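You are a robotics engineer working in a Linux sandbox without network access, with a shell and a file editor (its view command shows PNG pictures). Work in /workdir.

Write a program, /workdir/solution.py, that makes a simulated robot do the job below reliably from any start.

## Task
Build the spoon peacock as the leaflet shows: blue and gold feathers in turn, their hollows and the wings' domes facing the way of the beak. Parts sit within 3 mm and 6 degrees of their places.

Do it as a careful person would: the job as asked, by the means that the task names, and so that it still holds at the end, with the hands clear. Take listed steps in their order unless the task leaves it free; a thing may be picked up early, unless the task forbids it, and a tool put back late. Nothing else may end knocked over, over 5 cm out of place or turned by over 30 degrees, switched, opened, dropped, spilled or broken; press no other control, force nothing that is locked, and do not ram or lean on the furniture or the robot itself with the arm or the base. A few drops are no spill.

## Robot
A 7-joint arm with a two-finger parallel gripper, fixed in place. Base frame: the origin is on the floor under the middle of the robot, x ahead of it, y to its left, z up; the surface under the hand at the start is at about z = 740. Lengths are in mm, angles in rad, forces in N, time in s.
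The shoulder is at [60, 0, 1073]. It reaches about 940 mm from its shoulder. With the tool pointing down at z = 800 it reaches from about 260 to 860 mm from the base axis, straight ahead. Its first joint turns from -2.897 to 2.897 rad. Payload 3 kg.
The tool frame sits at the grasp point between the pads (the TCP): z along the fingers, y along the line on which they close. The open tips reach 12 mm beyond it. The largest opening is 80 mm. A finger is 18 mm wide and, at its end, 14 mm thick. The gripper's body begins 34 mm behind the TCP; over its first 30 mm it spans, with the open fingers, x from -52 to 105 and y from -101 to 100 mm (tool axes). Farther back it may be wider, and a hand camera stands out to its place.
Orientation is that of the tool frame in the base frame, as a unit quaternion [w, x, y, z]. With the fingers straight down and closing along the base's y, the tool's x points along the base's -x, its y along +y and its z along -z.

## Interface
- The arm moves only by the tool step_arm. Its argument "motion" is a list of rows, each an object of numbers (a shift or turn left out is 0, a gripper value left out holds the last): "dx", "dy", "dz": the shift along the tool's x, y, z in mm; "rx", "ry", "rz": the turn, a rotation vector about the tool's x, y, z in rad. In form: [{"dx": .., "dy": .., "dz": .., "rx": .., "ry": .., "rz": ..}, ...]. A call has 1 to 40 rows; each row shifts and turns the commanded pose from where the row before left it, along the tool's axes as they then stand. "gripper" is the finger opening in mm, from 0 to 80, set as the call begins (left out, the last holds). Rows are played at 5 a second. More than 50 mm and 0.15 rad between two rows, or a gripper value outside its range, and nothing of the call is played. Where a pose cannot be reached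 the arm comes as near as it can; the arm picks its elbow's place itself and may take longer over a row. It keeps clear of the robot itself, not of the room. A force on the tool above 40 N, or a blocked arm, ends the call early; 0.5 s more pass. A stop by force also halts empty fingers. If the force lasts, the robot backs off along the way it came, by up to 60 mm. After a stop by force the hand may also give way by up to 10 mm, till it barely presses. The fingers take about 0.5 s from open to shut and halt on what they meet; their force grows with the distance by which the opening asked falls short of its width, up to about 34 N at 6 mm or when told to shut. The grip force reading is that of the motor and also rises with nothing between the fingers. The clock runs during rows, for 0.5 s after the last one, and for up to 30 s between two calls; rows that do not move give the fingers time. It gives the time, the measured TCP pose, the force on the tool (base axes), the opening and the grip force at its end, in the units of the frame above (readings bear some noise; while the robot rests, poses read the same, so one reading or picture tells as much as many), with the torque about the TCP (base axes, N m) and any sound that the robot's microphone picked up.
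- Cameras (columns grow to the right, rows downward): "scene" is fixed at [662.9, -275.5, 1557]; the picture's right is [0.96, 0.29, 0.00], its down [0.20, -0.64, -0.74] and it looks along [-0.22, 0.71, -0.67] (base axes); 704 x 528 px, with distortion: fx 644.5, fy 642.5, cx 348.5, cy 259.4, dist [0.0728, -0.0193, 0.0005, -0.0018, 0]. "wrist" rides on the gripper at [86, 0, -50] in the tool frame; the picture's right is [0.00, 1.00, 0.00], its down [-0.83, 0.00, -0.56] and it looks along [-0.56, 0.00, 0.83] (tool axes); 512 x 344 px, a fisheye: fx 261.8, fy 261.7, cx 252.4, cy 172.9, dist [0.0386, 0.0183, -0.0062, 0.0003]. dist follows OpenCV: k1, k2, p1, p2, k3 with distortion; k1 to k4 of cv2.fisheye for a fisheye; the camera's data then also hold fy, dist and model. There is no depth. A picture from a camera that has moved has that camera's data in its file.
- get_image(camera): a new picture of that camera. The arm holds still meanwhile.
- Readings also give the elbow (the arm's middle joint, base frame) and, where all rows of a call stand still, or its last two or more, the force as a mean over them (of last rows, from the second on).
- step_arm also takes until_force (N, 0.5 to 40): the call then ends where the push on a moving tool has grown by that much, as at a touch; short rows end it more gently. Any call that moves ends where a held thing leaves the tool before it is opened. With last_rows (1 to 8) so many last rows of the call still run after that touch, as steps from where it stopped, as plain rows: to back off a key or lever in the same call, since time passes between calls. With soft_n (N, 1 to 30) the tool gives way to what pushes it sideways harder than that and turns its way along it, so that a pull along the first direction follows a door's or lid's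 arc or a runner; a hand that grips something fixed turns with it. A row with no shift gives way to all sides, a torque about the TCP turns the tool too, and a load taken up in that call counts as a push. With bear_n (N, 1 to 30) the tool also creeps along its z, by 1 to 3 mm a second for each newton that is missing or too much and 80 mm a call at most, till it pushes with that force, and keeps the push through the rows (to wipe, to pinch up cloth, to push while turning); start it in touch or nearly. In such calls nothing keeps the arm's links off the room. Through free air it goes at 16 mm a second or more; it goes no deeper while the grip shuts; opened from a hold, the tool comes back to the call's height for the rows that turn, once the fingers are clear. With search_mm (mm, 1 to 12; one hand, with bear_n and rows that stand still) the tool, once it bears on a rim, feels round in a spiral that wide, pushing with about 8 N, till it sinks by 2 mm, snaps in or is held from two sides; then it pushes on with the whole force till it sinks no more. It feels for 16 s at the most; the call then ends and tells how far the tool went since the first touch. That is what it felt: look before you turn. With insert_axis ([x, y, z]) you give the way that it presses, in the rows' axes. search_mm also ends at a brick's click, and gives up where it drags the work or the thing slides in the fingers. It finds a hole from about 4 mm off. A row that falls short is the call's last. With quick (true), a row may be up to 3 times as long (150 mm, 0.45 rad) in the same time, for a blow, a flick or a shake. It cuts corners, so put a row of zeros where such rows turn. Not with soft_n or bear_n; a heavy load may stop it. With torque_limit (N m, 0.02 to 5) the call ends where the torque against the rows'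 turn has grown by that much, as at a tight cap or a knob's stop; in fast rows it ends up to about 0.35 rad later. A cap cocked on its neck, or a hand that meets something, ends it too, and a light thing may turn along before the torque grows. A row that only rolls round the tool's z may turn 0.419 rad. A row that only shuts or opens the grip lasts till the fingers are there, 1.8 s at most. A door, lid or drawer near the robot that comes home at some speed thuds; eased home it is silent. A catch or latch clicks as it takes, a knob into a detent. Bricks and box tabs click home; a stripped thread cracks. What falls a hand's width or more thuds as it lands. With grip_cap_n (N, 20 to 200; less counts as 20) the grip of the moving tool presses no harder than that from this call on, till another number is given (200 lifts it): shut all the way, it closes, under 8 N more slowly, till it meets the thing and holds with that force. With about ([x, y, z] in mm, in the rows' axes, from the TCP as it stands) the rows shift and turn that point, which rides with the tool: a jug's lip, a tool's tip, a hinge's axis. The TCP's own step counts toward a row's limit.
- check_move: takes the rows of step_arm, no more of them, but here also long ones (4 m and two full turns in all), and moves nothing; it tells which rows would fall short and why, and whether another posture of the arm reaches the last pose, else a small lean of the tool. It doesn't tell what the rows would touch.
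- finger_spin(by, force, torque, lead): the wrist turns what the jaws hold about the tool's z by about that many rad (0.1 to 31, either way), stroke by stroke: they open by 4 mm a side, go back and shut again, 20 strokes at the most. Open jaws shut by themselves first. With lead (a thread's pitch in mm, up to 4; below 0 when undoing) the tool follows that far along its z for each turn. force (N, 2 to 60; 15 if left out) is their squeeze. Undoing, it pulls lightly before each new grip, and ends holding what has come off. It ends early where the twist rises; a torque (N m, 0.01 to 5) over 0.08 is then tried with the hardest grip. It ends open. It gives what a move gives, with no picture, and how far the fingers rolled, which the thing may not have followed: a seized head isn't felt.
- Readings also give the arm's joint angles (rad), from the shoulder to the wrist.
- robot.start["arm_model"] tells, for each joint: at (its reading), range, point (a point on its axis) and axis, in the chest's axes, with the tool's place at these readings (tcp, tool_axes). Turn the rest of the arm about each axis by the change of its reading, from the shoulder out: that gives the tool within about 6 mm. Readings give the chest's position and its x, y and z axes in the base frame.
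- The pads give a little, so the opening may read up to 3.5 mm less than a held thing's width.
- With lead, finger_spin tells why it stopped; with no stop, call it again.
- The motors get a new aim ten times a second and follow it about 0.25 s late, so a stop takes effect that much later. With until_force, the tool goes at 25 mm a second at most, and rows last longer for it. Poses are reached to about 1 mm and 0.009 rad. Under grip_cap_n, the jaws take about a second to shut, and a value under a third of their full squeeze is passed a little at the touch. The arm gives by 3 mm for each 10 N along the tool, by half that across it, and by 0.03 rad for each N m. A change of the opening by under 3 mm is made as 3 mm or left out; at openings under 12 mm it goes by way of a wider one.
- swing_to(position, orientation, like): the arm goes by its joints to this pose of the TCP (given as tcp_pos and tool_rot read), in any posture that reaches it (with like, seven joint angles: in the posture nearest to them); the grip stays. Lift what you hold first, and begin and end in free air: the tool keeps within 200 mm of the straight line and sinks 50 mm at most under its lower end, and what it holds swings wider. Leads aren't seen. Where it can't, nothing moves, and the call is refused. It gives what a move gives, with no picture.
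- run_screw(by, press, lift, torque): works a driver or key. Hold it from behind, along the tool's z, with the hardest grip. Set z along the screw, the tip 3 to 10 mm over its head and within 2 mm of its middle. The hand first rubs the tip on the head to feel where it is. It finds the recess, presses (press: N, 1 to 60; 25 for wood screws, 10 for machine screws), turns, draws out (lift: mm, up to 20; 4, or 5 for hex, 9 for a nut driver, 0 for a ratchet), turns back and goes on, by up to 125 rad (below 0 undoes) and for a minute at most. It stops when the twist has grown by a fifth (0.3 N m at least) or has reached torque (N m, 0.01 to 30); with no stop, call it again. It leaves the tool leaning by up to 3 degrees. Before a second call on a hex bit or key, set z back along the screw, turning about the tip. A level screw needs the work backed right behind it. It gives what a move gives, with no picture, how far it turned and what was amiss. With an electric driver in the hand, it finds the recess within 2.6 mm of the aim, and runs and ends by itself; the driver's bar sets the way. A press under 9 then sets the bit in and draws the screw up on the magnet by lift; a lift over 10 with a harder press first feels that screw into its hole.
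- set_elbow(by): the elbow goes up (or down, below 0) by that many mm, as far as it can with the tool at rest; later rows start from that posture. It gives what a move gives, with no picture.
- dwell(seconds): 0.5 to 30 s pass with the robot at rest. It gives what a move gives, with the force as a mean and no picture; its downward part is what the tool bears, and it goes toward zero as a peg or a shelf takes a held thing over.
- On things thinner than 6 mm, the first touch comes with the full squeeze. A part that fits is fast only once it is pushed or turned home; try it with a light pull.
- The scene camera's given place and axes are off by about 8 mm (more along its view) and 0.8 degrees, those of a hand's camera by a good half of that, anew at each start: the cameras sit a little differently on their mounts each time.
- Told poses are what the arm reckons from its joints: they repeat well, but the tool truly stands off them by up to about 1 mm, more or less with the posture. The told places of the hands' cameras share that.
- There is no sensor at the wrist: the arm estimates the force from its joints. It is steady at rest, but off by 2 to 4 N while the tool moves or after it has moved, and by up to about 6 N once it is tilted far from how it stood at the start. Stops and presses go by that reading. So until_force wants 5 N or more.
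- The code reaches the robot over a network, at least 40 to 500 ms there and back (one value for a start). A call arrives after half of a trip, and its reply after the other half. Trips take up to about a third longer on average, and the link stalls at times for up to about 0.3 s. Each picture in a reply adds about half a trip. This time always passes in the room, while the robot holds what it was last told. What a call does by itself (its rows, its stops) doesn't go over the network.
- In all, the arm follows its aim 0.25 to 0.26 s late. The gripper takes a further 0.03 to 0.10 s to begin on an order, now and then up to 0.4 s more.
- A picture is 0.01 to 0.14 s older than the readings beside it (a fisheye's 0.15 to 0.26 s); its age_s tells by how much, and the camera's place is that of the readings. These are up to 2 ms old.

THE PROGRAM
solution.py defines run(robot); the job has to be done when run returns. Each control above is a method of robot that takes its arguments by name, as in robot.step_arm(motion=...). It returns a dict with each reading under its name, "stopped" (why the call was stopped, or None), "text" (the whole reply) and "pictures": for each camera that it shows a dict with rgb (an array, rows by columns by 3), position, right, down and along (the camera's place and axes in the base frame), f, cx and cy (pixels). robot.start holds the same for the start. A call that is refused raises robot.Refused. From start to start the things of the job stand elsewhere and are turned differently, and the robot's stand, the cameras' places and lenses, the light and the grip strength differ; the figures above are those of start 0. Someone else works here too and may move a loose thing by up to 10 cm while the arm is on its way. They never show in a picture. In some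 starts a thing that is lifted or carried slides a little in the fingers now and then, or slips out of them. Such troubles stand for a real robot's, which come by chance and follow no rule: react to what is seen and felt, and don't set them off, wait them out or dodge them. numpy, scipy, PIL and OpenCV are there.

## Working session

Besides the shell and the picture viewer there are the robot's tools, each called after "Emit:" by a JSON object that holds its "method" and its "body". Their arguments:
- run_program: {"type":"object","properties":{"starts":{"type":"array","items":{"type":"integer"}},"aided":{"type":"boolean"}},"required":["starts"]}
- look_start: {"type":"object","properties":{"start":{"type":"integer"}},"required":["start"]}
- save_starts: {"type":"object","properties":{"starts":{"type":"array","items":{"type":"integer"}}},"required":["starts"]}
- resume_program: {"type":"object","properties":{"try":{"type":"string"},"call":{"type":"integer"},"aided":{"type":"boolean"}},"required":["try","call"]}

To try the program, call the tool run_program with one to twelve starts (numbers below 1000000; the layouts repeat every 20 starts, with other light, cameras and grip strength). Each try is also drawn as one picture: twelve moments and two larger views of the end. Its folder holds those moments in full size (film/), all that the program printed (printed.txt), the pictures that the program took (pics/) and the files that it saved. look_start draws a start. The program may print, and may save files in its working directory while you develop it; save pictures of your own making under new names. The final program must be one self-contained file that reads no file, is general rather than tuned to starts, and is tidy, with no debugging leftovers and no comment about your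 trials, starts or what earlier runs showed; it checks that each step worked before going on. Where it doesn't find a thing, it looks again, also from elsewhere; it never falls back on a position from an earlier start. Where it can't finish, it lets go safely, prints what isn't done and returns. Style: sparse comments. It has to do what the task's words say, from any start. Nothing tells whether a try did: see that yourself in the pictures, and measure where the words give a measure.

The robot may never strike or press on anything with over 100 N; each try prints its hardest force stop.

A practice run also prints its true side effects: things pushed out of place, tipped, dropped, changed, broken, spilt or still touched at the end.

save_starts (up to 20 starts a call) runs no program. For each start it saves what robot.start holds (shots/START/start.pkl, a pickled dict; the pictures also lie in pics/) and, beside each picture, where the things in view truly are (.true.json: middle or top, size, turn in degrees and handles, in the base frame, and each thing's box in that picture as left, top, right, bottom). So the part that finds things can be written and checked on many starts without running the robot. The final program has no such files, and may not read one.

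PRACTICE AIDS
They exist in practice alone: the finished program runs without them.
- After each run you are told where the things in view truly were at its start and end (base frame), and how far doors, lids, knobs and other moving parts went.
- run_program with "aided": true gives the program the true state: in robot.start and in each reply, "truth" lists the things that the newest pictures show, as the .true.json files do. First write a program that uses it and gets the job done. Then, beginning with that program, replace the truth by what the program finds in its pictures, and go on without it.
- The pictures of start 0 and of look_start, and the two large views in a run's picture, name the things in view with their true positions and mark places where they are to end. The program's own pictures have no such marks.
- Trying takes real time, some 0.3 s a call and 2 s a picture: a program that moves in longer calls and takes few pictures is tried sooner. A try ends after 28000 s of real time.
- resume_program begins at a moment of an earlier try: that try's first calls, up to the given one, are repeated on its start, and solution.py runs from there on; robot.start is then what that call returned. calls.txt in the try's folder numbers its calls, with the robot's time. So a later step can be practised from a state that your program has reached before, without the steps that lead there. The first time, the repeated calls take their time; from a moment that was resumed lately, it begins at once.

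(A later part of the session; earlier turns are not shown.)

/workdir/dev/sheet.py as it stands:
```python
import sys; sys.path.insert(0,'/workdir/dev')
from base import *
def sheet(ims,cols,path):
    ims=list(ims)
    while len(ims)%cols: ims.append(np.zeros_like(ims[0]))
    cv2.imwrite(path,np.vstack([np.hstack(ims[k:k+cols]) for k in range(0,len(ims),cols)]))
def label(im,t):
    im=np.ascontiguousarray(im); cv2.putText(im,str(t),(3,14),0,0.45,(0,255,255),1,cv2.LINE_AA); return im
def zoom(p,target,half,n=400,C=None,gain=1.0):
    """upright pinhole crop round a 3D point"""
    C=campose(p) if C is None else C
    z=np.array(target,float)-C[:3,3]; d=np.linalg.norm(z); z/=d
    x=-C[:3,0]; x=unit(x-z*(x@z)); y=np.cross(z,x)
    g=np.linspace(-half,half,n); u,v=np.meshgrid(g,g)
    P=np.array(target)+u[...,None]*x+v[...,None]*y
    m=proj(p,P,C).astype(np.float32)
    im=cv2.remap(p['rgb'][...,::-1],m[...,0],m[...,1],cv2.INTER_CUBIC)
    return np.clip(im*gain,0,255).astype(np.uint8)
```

```bash
cd /workdir; python - <<'EOF'
import sys,pickle,glob; sys.path.insert(0,'/workdir/dev')
from sheet import *
ims=[]
for f in sorted(glob.glob('runs/01[45]_*/survey.pkl')):
    d=pickle.load(open(f,'rb')); ims.append(label(d['shots'][1]['data']['rgb'][::-1,::-1,::-1][:,40:440],f.split('/')[1]))
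sheet(ims,5,'v/a.png')
EOF
```

```text
(no output)
```

View /workdir/v/a.png

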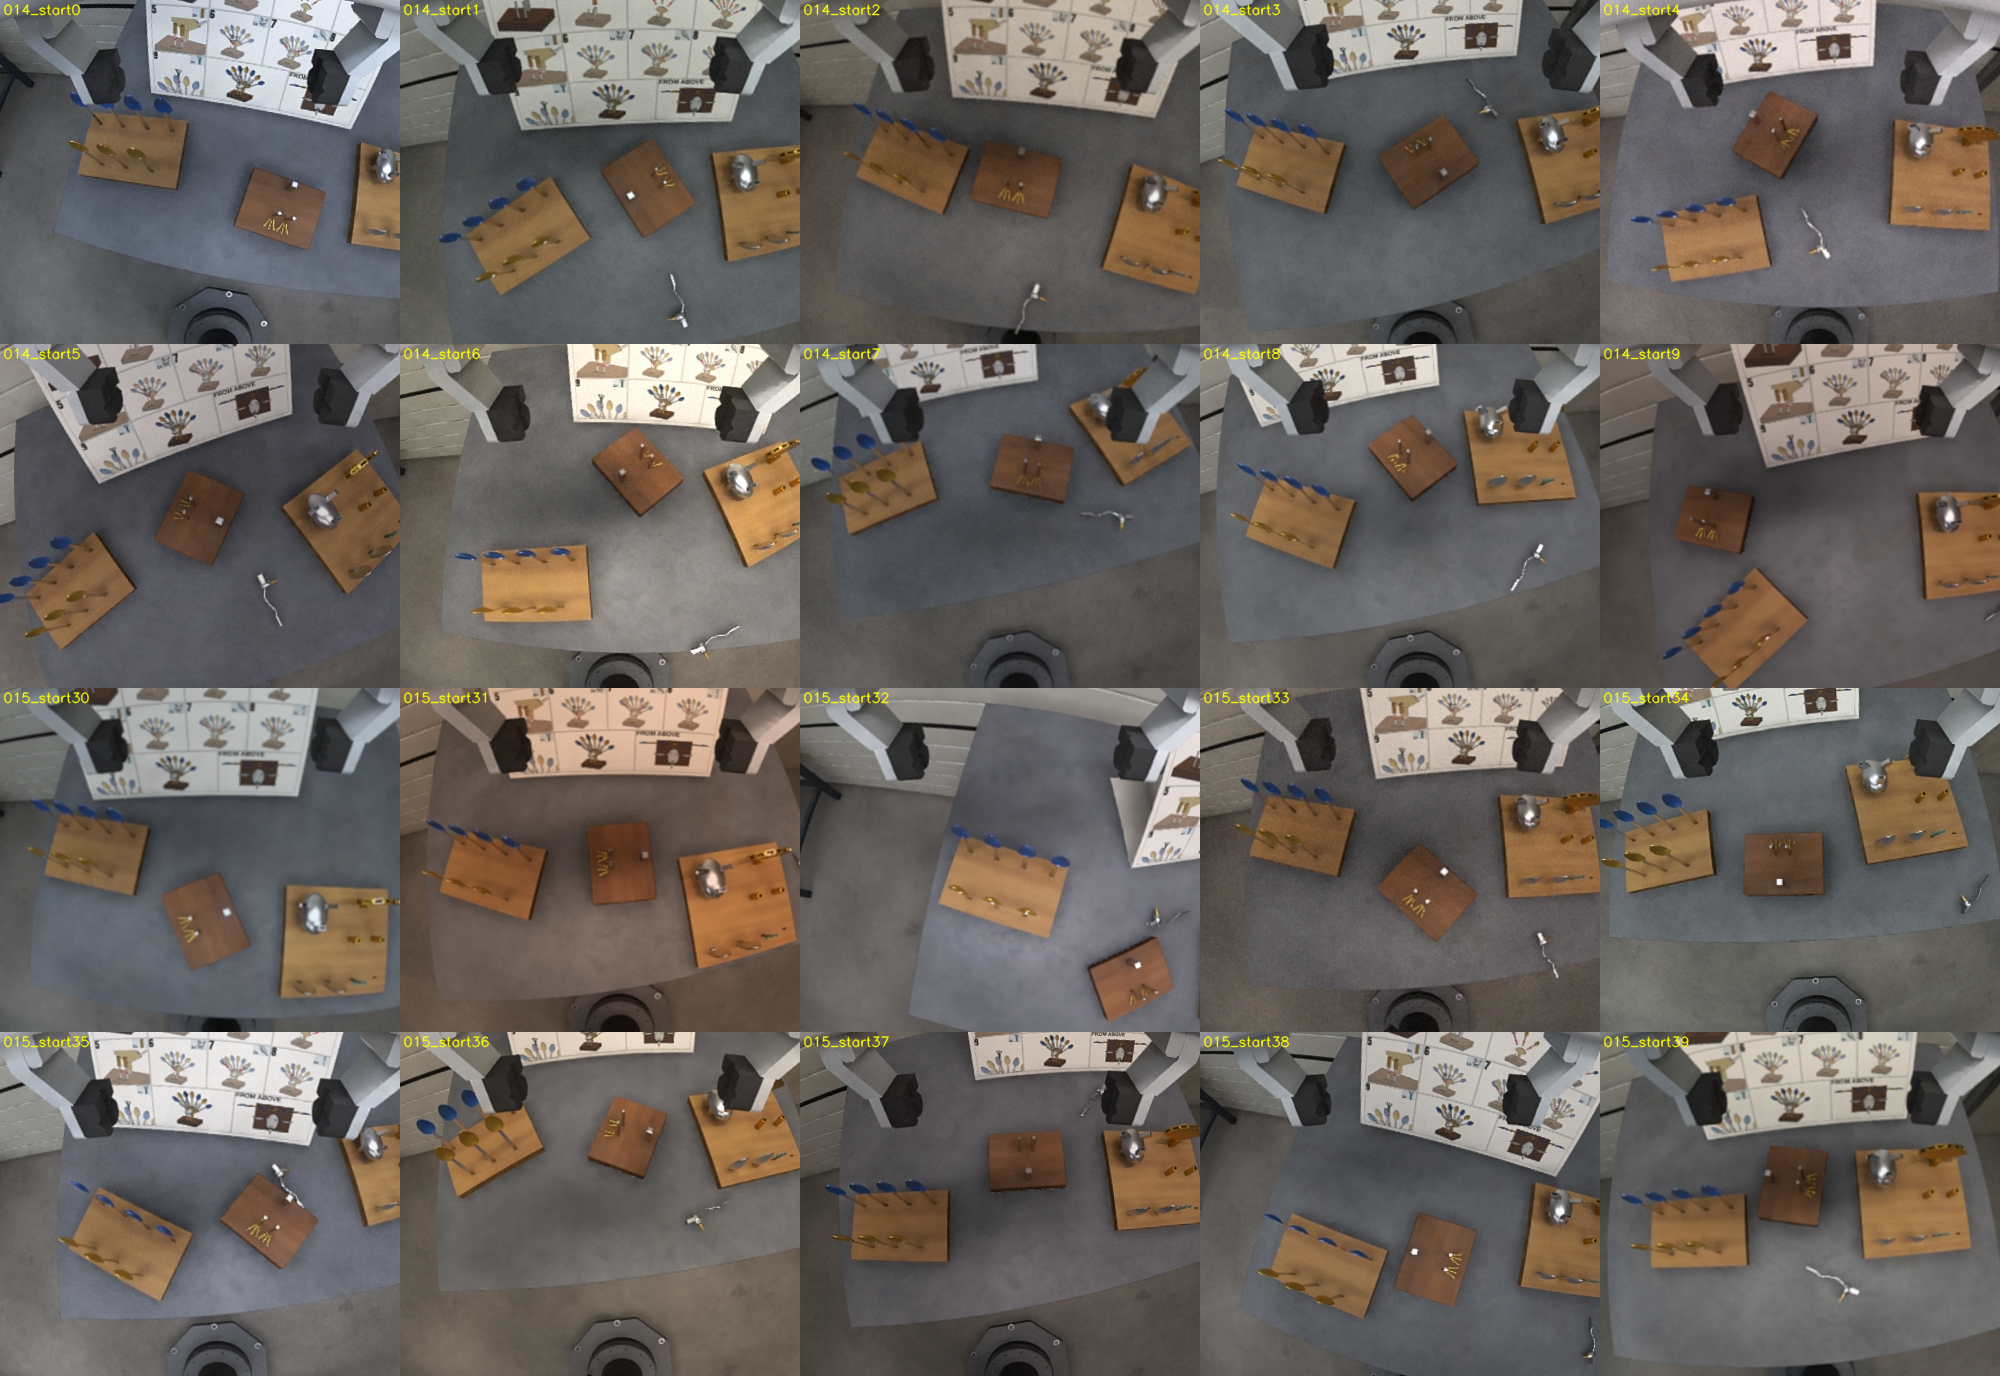

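```bash
cd /workdir && ls -la . src dev && cat src/a_geometry.py src/b_shapes.py
```

```text
.:
total 76
drwxr-xr-x  9 agent agent  4096 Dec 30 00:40 .
drwxr-xr-x 22 root  root   4096 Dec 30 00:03 ..
-rw-r--r--  1 agent agent   290 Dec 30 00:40 build.py
drwxr-xr-x  3 agent agent  4096 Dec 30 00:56 dev
drwxr-xr-x  2 agent agent  4096 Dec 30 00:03 pics
drwxr-xr-x 34 agent agent  4096 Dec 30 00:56 runs
drwxr-xr-x 22 agent agent  4096 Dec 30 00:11 shots
-rw-r--r--  1 agent agent 30151 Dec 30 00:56 solution.py
drwxr-xr-x  2 agent agent  4096 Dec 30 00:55 src
drwxr-xr-x  3 agent agent  4096 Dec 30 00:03 start0
drwxr-xr-x  2 agent agent  4096 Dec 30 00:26 v

dev:
total 304
drwxr-xr-x 3 agent agent   4096 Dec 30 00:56 .
drwxr-xr-x 9 agent agent   4096 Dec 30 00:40 ..
drwxr-xr-x 2 agent agent   4096 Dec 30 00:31 __pycache__
-rw-r--r-- 1 agent agent   2624 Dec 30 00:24 ba11.py
-rw-r--r-- 1 agent agent   2531 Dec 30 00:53 ba11b.py
-rw-r--r-- 1 agent agent   6217 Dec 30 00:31 base.py
-rw-r--r-- 1 agent agent    796 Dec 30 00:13 body.py
-rw-r--r-- 1 agent agent 188364 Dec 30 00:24 cal11.pkl
-rw-r--r-- 1 agent agent  29559 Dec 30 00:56 core.py
-rw-r--r-- 1 agent agent   5151 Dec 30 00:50 exp.py
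-rw-r--r-- 1 agent agent   4799 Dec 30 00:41 exp1.py
-rw-r--r-- 1 agent agent   1688 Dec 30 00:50 exp2.py
-rw-r--r-- 1 agent agent   3463 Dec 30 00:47 exphead.py
-rw-r--r-- 1 agent agent   1720 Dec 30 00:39 fitneck.py
-rw-r--r-- 1 agent agent    261 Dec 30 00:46 l10.py
-rw-r--r-- 1 agent agent   2808 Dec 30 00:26 shapefit.py
-rw-r--r-- 1 agent agent    895 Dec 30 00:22 sheet.py
-rw-r--r-- 1 agent agent    590 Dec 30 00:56 survey.py
-rw-r--r-- 1 agent agent    711 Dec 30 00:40 t1.py
-rw-r--r-- 1 agent agent   5761 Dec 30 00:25 vis.py

src:
total 44
drwxr-xr-x 2 agent agent  4096 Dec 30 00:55 .
drwxr-xr-x 9 agent agent  4096 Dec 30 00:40 ..
-rw-r--r-- 1 agent agent  2194 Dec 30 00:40 a_geometry.py
-rw-r--r-- 1 agent agent  7123 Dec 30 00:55 b_shapes.py
-rw-r--r-- 1 agent agent  9932 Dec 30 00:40 c_arm.py
-rw-r--r-- 1 agent agent 10310 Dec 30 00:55 d_eye.py
"""Builds the spoon peacock.

Lengths are in mm and angles in degrees, except for joint angles and rotation vectors.
Poses are 4x4 matrices. In the frame of every part, z is up and the beak's way is -y.
"""
import itertools

import cv2
import numpy as np
from scipy.spatial import ConvexHull, cKDTree
from scipy.spatial.transform import Rotation

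EYE = np.eye(4)


class Trouble(Exception):
    """A step did not work."""


# ---------------------------------------------------------------- geometry

def unit(v):
    v = np.asarray(v, float)
    return v / np.maximum(np.linalg.norm(v, axis=-1, keepdims=True), 1e-12)


def frame(rotation=EYE[:3, :3], position=(0, 0, 0)):
    pose = np.eye(4)
    pose[:3, :3], pose[:3, 3] = rotation, position
    return pose


def shift(x=0, y=0, z=0):
    return frame(position=(x, y, z))


def turn(vector):
    return frame(Rotation.from_rotvec(vector).as_matrix())


def rx(angle):
    return turn([np.radians(angle), 0, 0])


def ry(angle):
    return turn([0, np.radians(angle), 0])


def rz(angle):
    return turn([0, 0, np.radians(angle)])


def inv(pose):
    return frame(pose[:3, :3].T, -pose[:3, :3].T @ pose[:3, 3])


def apply(pose, points):
    return np.asarray(points, float) @ pose[:3, :3].T + pose[:3, 3]


def rotvec(poses):
    return Rotation.from_matrix(poses[..., :3, :3]).as_rotvec()


def twist(x):
    """Pose from a shift and a rotation vector in degrees."""
    return shift(*x[:3]) @ turn(np.radians(x[3:]))


def untwist(pose):
    return np.r_[pose[:3, 3], np.degrees(rotvec(pose))]


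def bearing(v):
    return np.degrees(np.arctan2(v[1], v[0]))


def raised(pose, height):
    return shift(z=height) @ pose


def line(a, b, step, angle):
    """Poses from a (left out) to b, at most step and angle apart."""
    d, w = b[:3, 3] - a[:3, 3], rotvec(inv(a) @ b)
    n = int(np.ceil(max(np.linalg.norm(d) / step, np.degrees(np.linalg.norm(w)) / angle, 1)))
    return [shift(*(d * t)) @ a @ turn(w * t) for t in np.arange(1, n + 1) / n]


def hand(point, yaw, lean=0):
    """Tool pointing down at point, its camera toward yaw and its body leaning toward the camera."""
    return shift(*point) @ rz(yaw) @ ry(lean) @ rx(180)


# ---------------------------------------------------------------- shapes

def box(x, y, z):
    """Corners of a box; a single number is a half width."""
    return np.array(list(itertools.product(*[(-s, s) if np.isscalar(s) else s for s in (x, y, z)])), float)


def lathe(profile, n=20):
    angles = np.arange(n) * 2 * np.pi / n
    return np.array([(r * np.cos(a), r * np.sin(a), z) for r, z in profile for a in angles])


def egg(radii, centre, n=20):
    h = np.linspace(-np.pi / 2, np.pi / 2, n // 2 + 1)
    return lathe(zip(np.cos(h) + 1e-3, np.sin(h)), n) * radii + centre


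def rod(a, b, radius, end_radius=None, n=8):
    axis = np.subtract(b, a)
    z = unit(axis)
    x = unit(np.cross(z, [0.3, 0.5, 0.8]))
    profile = [(radius, 0), (end_radius or radius, np.linalg.norm(axis))]
    return apply(frame(np.c_[x, np.cross(z, x), z], a), lathe(profile, n))


def bowl(width, taper, length, centre, rim, depth):
    t = np.arange(28) * 2 * np.pi / 28
    outline = np.c_[width * np.sin(t) * (1 - taper * np.cos(t)), 0 * t, length * np.cos(t)]
    return np.vstack([outline * np.cos(a) + (0, rim + depth * np.sin(a), centre)
                      for a in np.radians([0, 20, 40, 60, 80])])


class Shape:
    """A union of convex solids: its edges serve the eye, its skin the clearance checks."""

    def __init__(self, solids, edge_step=1.5, skin_step=4.0):
        self.corners = np.vstack(solids)
        self.faces, edges, skin = [], [], []
        for index, solid in enumerate(solids):
            hull = ConvexHull(solid)
            planes = hull.equations
            self.faces.append(planes[np.unique(planes.round(4), axis=0, return_index=True)[1]])
            for face, (triangle, neighbours) in enumerate(zip(hull.simplices, hull.neighbors)):
                skin.append(self.fill(solid[triangle], skin_step))
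                for k, other in enumerate(neighbours):
                    if other > face and planes[face, :3] @ planes[other, :3] < 0.99999:
                        a, b = solid[np.delete(triangle, k)]
                        length = np.linalg.norm(b - a)
                        n = max(1, round(length / edge_step))
                        edges += [np.r_[a + (b - a) * (i + 0.5) / n, unit(b - a), planes[face, :3],
                                        planes[other, :3], length / n, index] for i in range(n)]
        edges = np.array(edges)
        for index, planes in enumerate(self.faces):
            outside = (edges[:, :3] @ planes[:, :3].T + planes[:, 3]).max(1) > -0.02
            edges = edges[outside | (edges[:, 13] == index)]
        self.points, self.tangents, self.left, self.right = np.split(edges[:, :12], 4, axis=1)
        self.lengths, self.owner = edges[:, 12], edges[:, 13]
        self.crease = (self.left * self.right).sum(1) < 0.6
        skin = np.vstack([self.corners] + skin)
        self.skin = skin[np.unique((skin / skin_step).round(), axis=0, return_index=True)[1]]
        self.balls = [(s.mean(0), np.linalg.norm(s - s.mean(0), axis=1).max()) for s in solids]

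    @staticmethod
    def fill(triangle, step):
        n = int(np.linalg.norm(triangle - np.roll(triangle, 1, 0), axis=1).max() / step) + 1
        i, j = np.triu_indices(n + 1)
        return np.c_[i, j - i, n - j] / n @ triangle

    def hides(self, points, eye, owner=None):
        hidden = np.zeros(len(points), bool)
        sight = unit(points - eye)
        for index, (planes, (centre, radius)) in enumerate(zip(self.faces, self.balls)):
            near = (sight @ (centre - eye)) ** 2 > (centre - eye) @ (centre - eye) - radius ** 2
            near = np.flatnonzero(near if owner is None else near & (owner != index))
            if not len(near):
                continue
            a = points[near] @ planes[:, :3].T + planes[:, 3] + 0.05
            b = planes[:, :3] @ eye + planes[:, 3] + 0.05
            t = a / np.where(a == b, 1e-9, a - b)
            hidden[near] |= np.where(b < a, t, 0).max(1).clip(0) < np.where(b > a, t, 1).min(1).clip(None, 1)
        return hidden

    def outline(self, eye):
        """Indices of the edge points that show from eye."""
        sight = unit(eye - self.points)
        a, b = (self.left * sight).sum(1), (self.right * sight).sum(1)
        shown = np.flatnonzero(((a > 0) != (b > 0)) | (self.crease & (a > 0.1) & (b > 0.1)))
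        return shown[~self.hides(self.points[shown], eye, self.owner[shown])]


def make_shapes():
    def tang(length):
        return box(4, 1.2, (0, length))

    def socket(pose, length):
        return apply(pose, box(6.3, 3.45, (-length, 0)))

    fan_rim = [(54.6 * np.sin(a), y, 54.6 * np.cos(a))
               for a in np.radians(np.arange(-63, 64, 18)) for y in (-3.85, 3.85)]
    spine = list(zip((0.6, -1.5, -2.4, -2.3, -0.4, 2.3, 3.9, 4.4, 4.1, 1.8, -1.8),
                     (21, 25, 29, 33, 39, 46, 52, 57, 62, 68, 75)))
    pins = [lathe([(3, 28), (3, 79), (2, 80)]) + (x, -16, 0) for x in (-12, 12)]
    return {
        "leaflet": Shape([apply(rx(60), box(210, (0, 297), (-1, 0))), box(210, (0, 150), (0, 1))], 12, 14),
        "block": Shape([box(105, 100, (0, 20))], 5, 9),
        "rack": Shape([box(100, 65, (0, 20))], 5, 9),
        "plinth": Shape([box(69.55, 54.55, (0, 27.6)), box(5, (33, 43), (28, 68))] + pins, 2.5, 6),
        "fan": Shape([np.array(fan_rim + [(0, -3.85, -4.8), (0, 3.85, -4.8)]), box(7.3, 7.3, (-28, 2.4))]),
        "feather": Shape([np.vstack([tang(20), box(2.35, 1.2, (90, 91))]), bowl(14, 0.16, 24, 112, -0.5, 6.3)]),
        "tube": Shape([lathe([(5.85, 0), (5.85, 34)])]),
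        "body": Shape([egg((23, 34.8, 18), (0, 0, 36.2), 28), socket(shift(0, -21.9, 70), 24)]
                      + [socket(shift(28.3 * s, 12.1, 62.5) @ ry(45 * s), 24) for s in (-1, 1)]
                      + [lathe([(5.5, 0), (5.5, 25)]) + (x, 0, 0) for x in (-12, 12)]),
        "wing": Shape([tang(25), bowl(18.1, 0.15, 29, 53, 0.5, -8.3)]),
        "neck": Shape([tang(21), egg((8, 10.5, 7.3), (0, -5.2, 81.4)), socket(shift(0, -4, 102), 17),
                       rod((0, -13, 80.4), (0, -29.7, 79.2), 3.1, 0.3)]
                      + [rod((x, *a), (x, *b), 0.85, n=6) for a, b in zip(spine, spine[1:]) for x in (-2.4, 2.4)]),
        "crest": Shape([tang(28)] + [s for x, z in ((-11, 46), (0, 48), (11, 46))
                                     for s in (egg(2.5, (x, 0, z), 10), rod((x / 5, 0, 27), (x, 0, z), 1.1))], 1.0, 3),
    }


class Thing:
    """A shape whose pose is kept relative to what carries it."""

    def __init__(self, name, shape, parent=None, local=EYE):
        self.name, self.shape, self.parent, self.local = name, shape, parent, local

    @property
    def pose(self):
        return self.local if self.parent is None else self.parent.pose @ self.local

    @pose.setter
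    def pose(self, pose):
        self.local = pose if self.parent is None else inv(self.parent.pose) @ pose

    def rest_on(self, parent):
        pose, self.parent = self.pose, parent
        self.pose = pose

    def rides(self, other):
        return other in (self, self.parent) or (isinstance(self.parent, Thing) and self.parent.rides(other))
```

```bash
cd /workdir && cat src/c_arm.py src/d_eye.py build.py
```

```text
# ---------------------------------------------------------------- arm

def hand_boxes(opening):
    """Lower and upper corners of boxes round the hand, in the tool frame."""
    h = opening / 2
    boxes = [((-20, -103, -64), (20, 103, -34)), ((-31, -104, -122), (31, 104, -64)),
             ((-53, -18, -81), (-20, 18, -41)), ((75, -16, -84), (114, 16, -41)), ((20, -8, -104), (90, 8, -62)),
             ((-47, -92, -160), (47, 47, -105))]
    for near, far, low, high in ((h, h + 14.5, -8, 12), (h + 4, h + 20, -15, -8), (h + 10, h + 27, -34, -15)):
        boxes += [((-9.5, near, low), (9.5, far, high)), ((-9.5, -far, low), (9.5, -near, high))]
    return np.array(boxes, float)


class Chain:
    """Kinematics of the arm, for many postures at once."""

    def __init__(self, start):
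        model, chest = start["arm_model"], np.array(start["chest position"])
        self.zero = np.array(model["at"])
        self.low, self.high = np.array(model["range"]).T
        self.points, self.axes = np.array(model["point"]) + chest, unit(model["axis"])
        axes = Rotation.from_matrix(np.array(model["tool_axes"]).T).as_matrix()
        self.tool = frame(axes, np.array(model["tcp"]) + chest)

    def forward(self, q):
        pose = np.tile(EYE, (len(q), 1, 1))
        axes, points = [], []
        for angle, axis, point in zip((q - self.zero).T, self.axes, self.points):
            axes.append(pose[:, :3, :3] @ axis)
            points.append(pose[:, :3, :3] @ point + pose[:, :3, 3])
            cross = np.cross(np.eye(3), axis)
            step = np.tile(EYE, (len(q), 1, 1))
            step[:, :3, :3] += np.sin(angle)[:, None, None] * cross + (1 - np.cos(angle))[:, None, None] * cross @ cross
            step[:, :3, 3] = point - step[:, :3, :3] @ point
            pose = pose @ step
        return pose @ self.tool, np.stack(axes, 1), np.stack(points, 1)

    def solve(self, goals, seeds):
        """Elbow-up postures near the seeds, and how much room each leaves (below 0: out of reach)."""
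        q = np.array(np.broadcast_to(seeds, (len(goals), 7)))
        for iteration in range(30):
            pose, axes, points = self.forward(q)
            error = np.c_[(goals[:, :3, 3] - pose[:, :3, 3]) / 300, rotvec(goals @ pose.transpose(0, 2, 1))]
            jac = np.concatenate([np.cross(axes, pose[:, None, :3, 3] - points) / 300, axes], 2)
            inverse = jac @ np.linalg.inv(jac.transpose(0, 2, 1) @ jac + 1e-3 * np.eye(6))
            wish = -((2 * q - self.low - self.high) / (self.high - self.low)) ** 9
            wish[:, 2] -= 0.5 * q[:, 2]
            wish = wish[..., None] * (iteration < 24)
            step = (wish + inverse @ (error[..., None] - jac.transpose(0, 2, 1) @ wish))[..., 0]
            q = np.clip(q + step / np.maximum(1, np.abs(step).max(1, keepdims=True) / 0.4), self.low, self.high)
        room = np.minimum(q - self.low, self.high - q).min(1)
        room = np.minimum(room, np.minimum(q[:, 3] - 0.5, 2 * np.hypot(q[:, 5], q[:, 4] / 8)))
        return q, np.where(np.linalg.norm(error, axis=1) < 0.004, room, -1)

    def postures(self, goals):
        """The roomiest posture for each goal."""
        goals = np.array(goals)
        azimuth = np.arctan2(goals[:, 1, 3], goals[:, 0, 3] - self.points[0, 0])
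        roll = (azimuth + np.pi - np.arctan2(goals[:, 1, 0], goals[:, 0, 0]) + 3.9) % (2 * np.pi) - 3.9
        seeds = np.tile([0, 0.2, 0, 2.0, 0, 0.9, 0], (len(goals), 1))
        seeds[:, 0], seeds[:, 6] = azimuth, roll
        return self.solve(goals, seeds)


class Room:
    """What stands on the table."""

    def __init__(self, table):
        self.table, self.things = table, []

    def cloud(self, skip=()):
        clouds = [apply(t.pose, t.shape.skin) for t in self.things if t not in skip]
        return np.vstack(clouds + [np.zeros((1, 3))])

    def clearance(self, poses, opening, cloud, joints=None, load=None):
        """Per pose, the least gap from the hand, the forearm and the load to the cloud and the table."""
        boxes = hand_boxes(opening)
        if load is not None:
            boxes = np.concatenate([boxes, [[load.min(0), load.max(0)]]])
        middle, half = boxes.mean(1), (boxes[:, 1] - boxes[:, 0]) / 2
        gaps = []
        for k, pose in enumerate(poses):
            gap = (apply(pose, middle)[:, 2] - half @ np.abs(pose[2, :3])).min() - self.table
            local = apply(inv(pose), cloud)
            local = local[((local > boxes.min((0, 1)) - 60) & (local < boxes.max((0, 1)) + 60)).all(1)]
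            outside = np.maximum(np.abs(local[:, None] - middle) - half, 0)
            gap = min(gap, np.sqrt((outside ** 2).sum(2).min(initial=3600)))
            if joints is not None:
                elbow, wrist = joints[k, 3], joints[k, 5]
                balls = np.array([apply(pose, (0, 0, -185)), apply(pose, (0, 0, -235)), wrist,
                                  0.8 * wrist + 0.2 * elbow, 0.55 * wrist + 0.45 * elbow])
                high = cloud[cloud[:, 2] > balls[:, 2].min() - 130]
                reach = np.linalg.norm(high[:, None] - balls, axis=2).min(initial=130)
                gap = min(gap, min(reach, balls[:, 2].min() - self.table) - 65)
            gaps.append(gap)
        return np.array(gaps)


class Arm:
    """Moves the tool, and keeps track of the commanded pose."""

    def __init__(self, robot, room):
        self.robot, self.room, self.chain = robot, room, Chain(robot.start)
        self.reading = robot.start
        self.aim = self.pose
        self.held = None

    @property
    def pose(self):
        w, x, y, z = self.reading["tool_rot"]
        return frame(Rotation.from_quat([x, y, z, w]).as_matrix(), self.reading["tcp_pos"])

    @property
    def opening(self):
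        return self.reading["opening"]

    @property
    def force(self):
        return np.array(self.reading["force"])

    def play(self, poses, **options):
        """Goes through the poses, a row each. Returns whether the last one was reached."""
        for first in range(0, len(poses), 40):
            rows = []
            for pose in poses[first:first + 40]:
                step = inv(self.aim) @ pose
                rows.append(dict(zip(("dx", "dy", "dz", "rx", "ry", "rz"), map(float, np.r_[step[:3, 3], rotvec(step)]))))
                self.aim = pose
            self.reading = self.robot.step_arm(motion=rows, **options)
            if self.reading["stopped"] or "out of reach" in self.reading["text"]:
                self.aim = self.pose
                return False
        return True

    def go(self, *goals, step=30, angle=6, **options):
        """Straight lines, with a rest at each goal."""
        poses, last = [], self.aim
        for goal in goals:
            poses += line(last, goal, step, angle) + [goal]
            last = goal
        return self.play(poses, **options)

    def grip(self, opening):
        self.play([self.aim] * 3, gripper=float(opening))
        return self.opening

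    def settle(self, goal, point=(0, 0, 0), tolerance=0.25):
        """Corrects the aim until a point that rides with the tool is where the goal puts it."""
        for _ in range(6):
            error = apply(goal, point) - apply(self.pose, point)
            if np.linalg.norm(error) < tolerance:
                break
            self.play([shift(*np.clip(error, -5, 5)) @ self.aim] * 2)

    def carried(self):
        return [t for t in self.room.things if self.held is not None and t.rides(self.held)]

    def route(self, goal):
        """Poses along a clear way to the goal: up, across by the joints, and down."""
        start, carried = self.aim, self.carried()
        cloud = self.room.cloud(carried)
        load = np.vstack([apply(inv(self.pose) @ t.pose, t.shape.corners) for t in carried]) if carried else None
        ends = self.room.clearance([start, goal], self.opening, cloud, load=load)
        q_start = self.chain.solve(start[None], self.reading["joint angles"])[0][0]
        q_goal, room = self.chain.postures([goal])
        if room[0] < 0.02:
            raise Trouble("a pose is out of reach")
        lowest = min(start[2, 3], goal[2, 3])
        for height in lowest + np.array([0, 30, 60, 100, 140, 190, 240, 300, 370]):
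            tops = np.array([raised(pose, max(0, height - pose[2, 3])) for pose in (start, goal)])
            q, room = self.chain.solve(tops, np.array([q_start, q_goal[0]]))
            if room.min() < 0:
                continue
            n = int(np.abs(q[1] - q[0]).max() / 0.04) + 2
            poses, _, joints = self.chain.forward(np.linspace(q[0], q[1], n))
            across = self.room.clearance(poses, self.opening, cloud, joints, load)
            away = np.linalg.norm(poses[:, None, :3, 3] - tops[:, :3, 3], axis=2) + np.c_[np.arange(n), np.arange(n)[::-1]]
            if (across < np.minimum(25, (0.7 * ends + 0.15 * away).min(1))).any():
                continue
            if all(self.room.clearance(line(pose, top, 10, 5), self.opening, cloud, load=load).min() >= min(15, 0.7 * gap)
                   for pose, top, gap in zip((start, goal), tops, ends)):
                return tops[0], list(poses[1:-1]) + [tops[1]], q_goal[0]
        raise Trouble("no clear way")

    def travel(self, goal, **options):
        top, across, posture = self.route(goal)
        step, angle = (45, 8) if self.held is None else (32, 6)
        poses = [] if np.allclose(top, self.aim) else line(self.aim, top, step, angle) + [top]
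        last = top
        for pose, after in zip(across, across[1:] + [None]):
            if after is None or len(line(last, after, step, angle)) > 1:
                poses += line(last, pose, step, angle)
                last = pose
        poses += [last] if np.allclose(last, goal) else [last] + line(last, goal, step, angle) + [goal]
        if not self.play(poses, **options):
            raise Trouble("the arm was stopped on its way")
        return posture


# ---------------------------------------------------------------- eye

DIRECTIONS = 8


def edge_kernels():
    v, u = np.mgrid[-4:5, -4:5]
    for angle in np.arange(DIRECTIONS) * np.pi / DIRECTIONS:
        across, along = u * np.cos(angle) + v * np.sin(angle), v * np.cos(angle) - u * np.sin(angle)
        kernel = across * np.exp(-across ** 2 / 1.3 - along ** 2 / 6)
        yield (kernel / (kernel * across).sum()).astype(np.float32)


def sample(image, pixels, method=cv2.INTER_LINEAR):
    grid = pixels.reshape(len(pixels), -1, 2).astype(np.float32)
    return cv2.remap(image, grid, None, method).reshape(pixels.shape[:-1] + image.shape[2:])


class Picture:
    """A picture of the wrist camera, with the tool's pose and opening at the time."""

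    def __init__(self, data, tool, opening):
        self.lens, self.tool, self.opening = data, tool, opening
        self.rgb = data["rgb"].astype(np.float32)
        self.size = np.array(self.rgb.shape[1::-1])
        smooth = cv2.GaussianBlur(self.rgb, (0, 0), 0.6)
        self.gradient = cv2.Sobel(smooth, -1, 1, 0) / 8, cv2.Sobel(smooth, -1, 0, 1) / 8
        power = np.array([cv2.transform(cv2.filter2D(self.rgb, -1, k) ** 2, np.ones((1, 3))) for k in edge_kernels()])
        self.noise = np.sqrt(np.quantile(power[:, ::4, ::4], 0.35))
        crosswise = np.roll(power, DIRECTIONS // 2, 0)
        peak = np.array([cv2.dilate(layer, np.ones((3, 3))) for layer in power])
        self.edgeness = power / (peak + crosswise + (3 * self.noise + 1) ** 2)

    def project(self, points):
        """Pixels of points in the camera's frame."""
        lens, radius = self.lens, np.hypot(points[..., 0], points[..., 1]) + 1e-9
        theta = np.minimum(np.arctan2(radius, points[..., 2]), 1.5)
        scale = theta * np.polyval(np.r_[lens["dist"][::-1], 1], theta ** 2) / radius
        return points[..., :2] * scale[..., None] * (lens["f"], lens["fy"]) + (lens["cx"], lens["cy"])

    def inside(self, pixels):
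        return ((pixels > 5) & (pixels < self.size - 6)).all(-1)

    def snap(self, pixels, normals, reach):
        """Offset along each normal to the nearest strong edge, and how far to trust it."""
        offsets = np.arange(-reach - 0.5, reach + 0.6, 0.5)
        tangents = normals[:, ::-1] * (1, -1)
        grid = (pixels[:, None, None] + offsets[:, None, None] * normals[:, None, None]
                + np.array([-1.2, 0, 1.2])[:, None] * tangents[:, None, None])
        slope = sum(sample(g, grid, cv2.INTER_CUBIC).mean(2) * n[:, None, None] for g, n in zip(self.gradient, normals.T))
        slope = np.linalg.norm(slope, axis=2)
        a, b, c = slope[:, :-2], slope[:, 1:-1], slope[:, 2:]
        merit = ((b >= a) & (b > c)) * np.sqrt(b) * np.exp(-(offsets[1:-1] / reach) ** 2)
        best = np.arange(len(pixels)), merit.argmax(1)
        a, b, c = a[best], b[best], c[best]
        offset = offsets[1:-1][best[1]] + np.clip(0.25 * (a - c) / np.minimum(a - 2 * b + c, -1e-6), -0.5, 0.5)
        return offset, (merit[best] > 0) * b ** 4 / (b ** 4 + (3 * self.noise + 1) ** 4)


class Sighting:
    """The edge points of a thing that should show in a picture."""

    def __init__(self, eye, picture, thing, spacing=2.0):
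        self.picture, self.thing = picture, thing
        pose, shape = eye.seen_pose(picture, thing), thing.shape
        shown = shape.outline(inv(pose)[:3, 3])
        points = apply(pose, shape.points[shown])
        pixels = picture.project(points)
        along = picture.project(points + 0.1 * shape.tangents[shown] @ pose[:3, :3].T) - pixels
        length = 10 * np.linalg.norm(along, axis=1) * shape.lengths[shown] * picture.inside(pixels)
        count = np.diff(np.cumsum(length) // spacing, prepend=0)
        keep = np.flatnonzero(count)
        keep = keep[~eye.hidden(picture, points[keep], thing)]
        self.local, self.weights = shape.points[shown[keep]], np.minimum(count[keep], 2)
        self.normals = unit(along[keep, ::-1] * (1, -1))
        self.direction = (np.arctan2(*self.normals.T[::-1]) / np.pi * DIRECTIONS).round().astype(int) % DIRECTIONS
        self.move(pose)

    def move(self, pose):
        self.points = apply(pose, self.local)
        self.pixels = self.picture.project(self.points)

    def jacobian(self, pivot):
        """Pixel motion for each unit of a twist in the pivot frame."""
        axes = pivot[:3, :3].T
        swing = np.radians(1) * np.cross(axes, (self.points - pivot[:3, 3])[:, None])
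        motion = np.concatenate([np.broadcast_to(axes, swing.shape), swing], 1)
        return (self.picture.project(self.points[:, None] + 0.01 * motion) - self.pixels[:, None]) / 0.01

    def support(self, pixels):
        u, v = np.moveaxis(np.clip(pixels + 0.5, 0, self.picture.size - 1).astype(int), -1, 0)
        return self.picture.edgeness[self.direction, v, u] @ self.weights


class Eye:
    """Fits the poses of things to the edges in pictures."""

    def __init__(self, robot, arm, room):
        self.robot, self.arm, self.room = robot, arm, room
        data = robot.start["pictures"]["wrist"]
        axes = Rotation.from_matrix(np.c_[data["right"], data["down"], data["along"]]).as_matrix()
        self.mount = inv(arm.pose) @ frame(axes, data["position"])
        self.finger = Shape([box((-10.5, 10.5), y, z) for y, z in
                             (((0.8, 16), (-9, 13)), ((4, 22), (-17, -8)), ((9, 29), (-36, -15)))], 50, 50)

    def look(self):
        return Picture(self.robot.get_image(camera="wrist")["pictures"]["wrist"], self.arm.pose, self.arm.opening)

    def seen_pose(self, picture, thing):
        """Pose of a thing in the frame of the camera when it took the picture."""
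        return inv((self.arm.pose if thing.rides(self.arm) else picture.tool) @ self.mount) @ thing.pose

    def hidden(self, picture, points, but=None):
        hidden = np.zeros(len(points), bool)
        screens = [(t.shape, self.seen_pose(picture, t)) for t in self.room.things if t is not but]
        screens += [(self.finger, inv(self.mount) @ rz(a) @ shift(y=picture.opening / 2)) for a in (0, 180)]
        for shape, pose in screens:
            back = inv(pose)
            hidden |= shape.hides(apply(back, points), back[:3, 3])
        return hidden

    def score(self, pictures, things):
        """The share of the expected edges that the pictures show."""
        sightings = [Sighting(self, p, t) for p in pictures for t in things]
        return sum(s.support(s.pixels) for s in sightings) / (sum(s.weights.sum() for s in sightings) + 10)

    def search(self, pictures, thing, slack, pivot=EYE):
        """Tries many poses within the slack (a twist's spread about the pivot) and takes the best."""
        sightings = [Sighting(self, p, thing, 3.0) for p in pictures]
        total = sum(s.weights.sum() for s in sightings) + 10
        jacobians = [s.jacobian(self.seen_pose(s.picture, thing) @ pivot) * np.array(slack)[:, None] for s in sightings]
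        random, elite = np.random.default_rng(0), np.zeros((1, 6))
        for count, spread in ((2500, 1.0), (1200, 0.4), (800, 0.2), (500, 0.1), (400, 0.04)):
            tries = elite[random.integers(len(elite), size=count)] + spread * random.normal(size=(count, 6))
            tries = np.vstack([elite, tries * np.sign(slack)])
            merit = sum(s.support(s.pixels + np.tensordot(tries, j, (1, 1))) for s, j in zip(sightings, jacobians))
            elite = tries[np.argsort(0.006 * (tries ** 2).sum(1) - merit / total)[:count // 60]]
        thing.local = thing.local @ pivot @ twist(elite[0] * slack) @ inv(pivot)

    def fit(self, pictures, slacks, search=True, mount_slack=0.0):
        """Fits things, each within its (slack, pivot); with mount_slack also the camera's mount."""
        things = list(slacks)
        before = [t.local @ slacks[t][1] for t in things] + [self.mount] + [p.tool @ self.mount for p in pictures]
        if search:
            for thing in things:
                self.search(pictures, thing, *slacks[thing])
        spread = np.concatenate([slacks[t][0] for t in things] + [np.repeat([4, 0.5], 3) * mount_slack]
                                + [np.repeat([0.15, 0.06], 3)] * len(pictures))
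        stiffness = 1 / np.maximum(spread, 1e-4) ** 2
        wobble = np.zeros((len(pictures), 6))
        for reach in (2.5, 2, 1.5, 1.5):
            now = [t.local @ slacks[t][1] for t in things] + [self.mount]
            drift = np.concatenate([untwist(inv(a) @ b) for a, b in zip(before, now)] + list(wobble))
            rows, offsets, trusts = [np.zeros((0, len(spread)))], [[]], [[]]
            for (k, picture), thing in itertools.product(enumerate(pictures), things):
                s = Sighting(self, picture, thing)
                if not len(s.pixels):
                    continue
                fixed = not thing.rides(self.arm)
                s.move(twist(-wobble[k] * fixed) @ self.seen_pose(picture, thing))
                columns = np.zeros((len(s.pixels), len(before), 6, 2))
                for i, other in enumerate(things):
                    if thing.rides(other):
                        columns[:, i] = s.jacobian(self.seen_pose(picture, other) @ slacks[other][1])
                columns[:, len(things)] = -s.jacobian(EYE)
                columns[:, len(things) + 1 + k] = columns[:, len(things)] * fixed
                offset, trust = picture.snap(s.pixels, s.normals, reach)
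                rows.append((columns * s.normals[:, None, None]).sum(3).reshape(len(offset), -1))
                offsets.append(offset)
                trusts.append(trust * s.weights)
            rows, offsets, trusts = map(np.concatenate, (rows, offsets, trusts))
            step = np.zeros(len(spread))
            for _ in range(4):
                weighted = rows.T * trusts / (1 + ((offsets - rows @ step) / (0.5 * reach)) ** 2) ** 2
                step = np.linalg.solve(weighted @ rows + np.diag(stiffness), weighted @ offsets - stiffness * drift)
            step = step.reshape(-1, 6)
            for thing, x in zip(things, step):
                thing.local = thing.local @ slacks[thing][1] @ twist(x) @ inv(slacks[thing][1])
            self.mount = self.mount @ twist(step[len(things)])
            wobble += step[len(things) + 1:]
        return [self.score(pictures, [t]) for t in things]
import glob,sys
core=''.join(open(f).read() for f in sorted(glob.glob('/workdir/src/*.py')))
open('/workdir/dev/core.py','w').write(core)
if len(sys.argv)>1:
    extra=''.join('\n\n'+open(f).read() for f in sys.argv[1:] if f!='final')
    open('/workdir/solution.py','w').write(core+extra)
```

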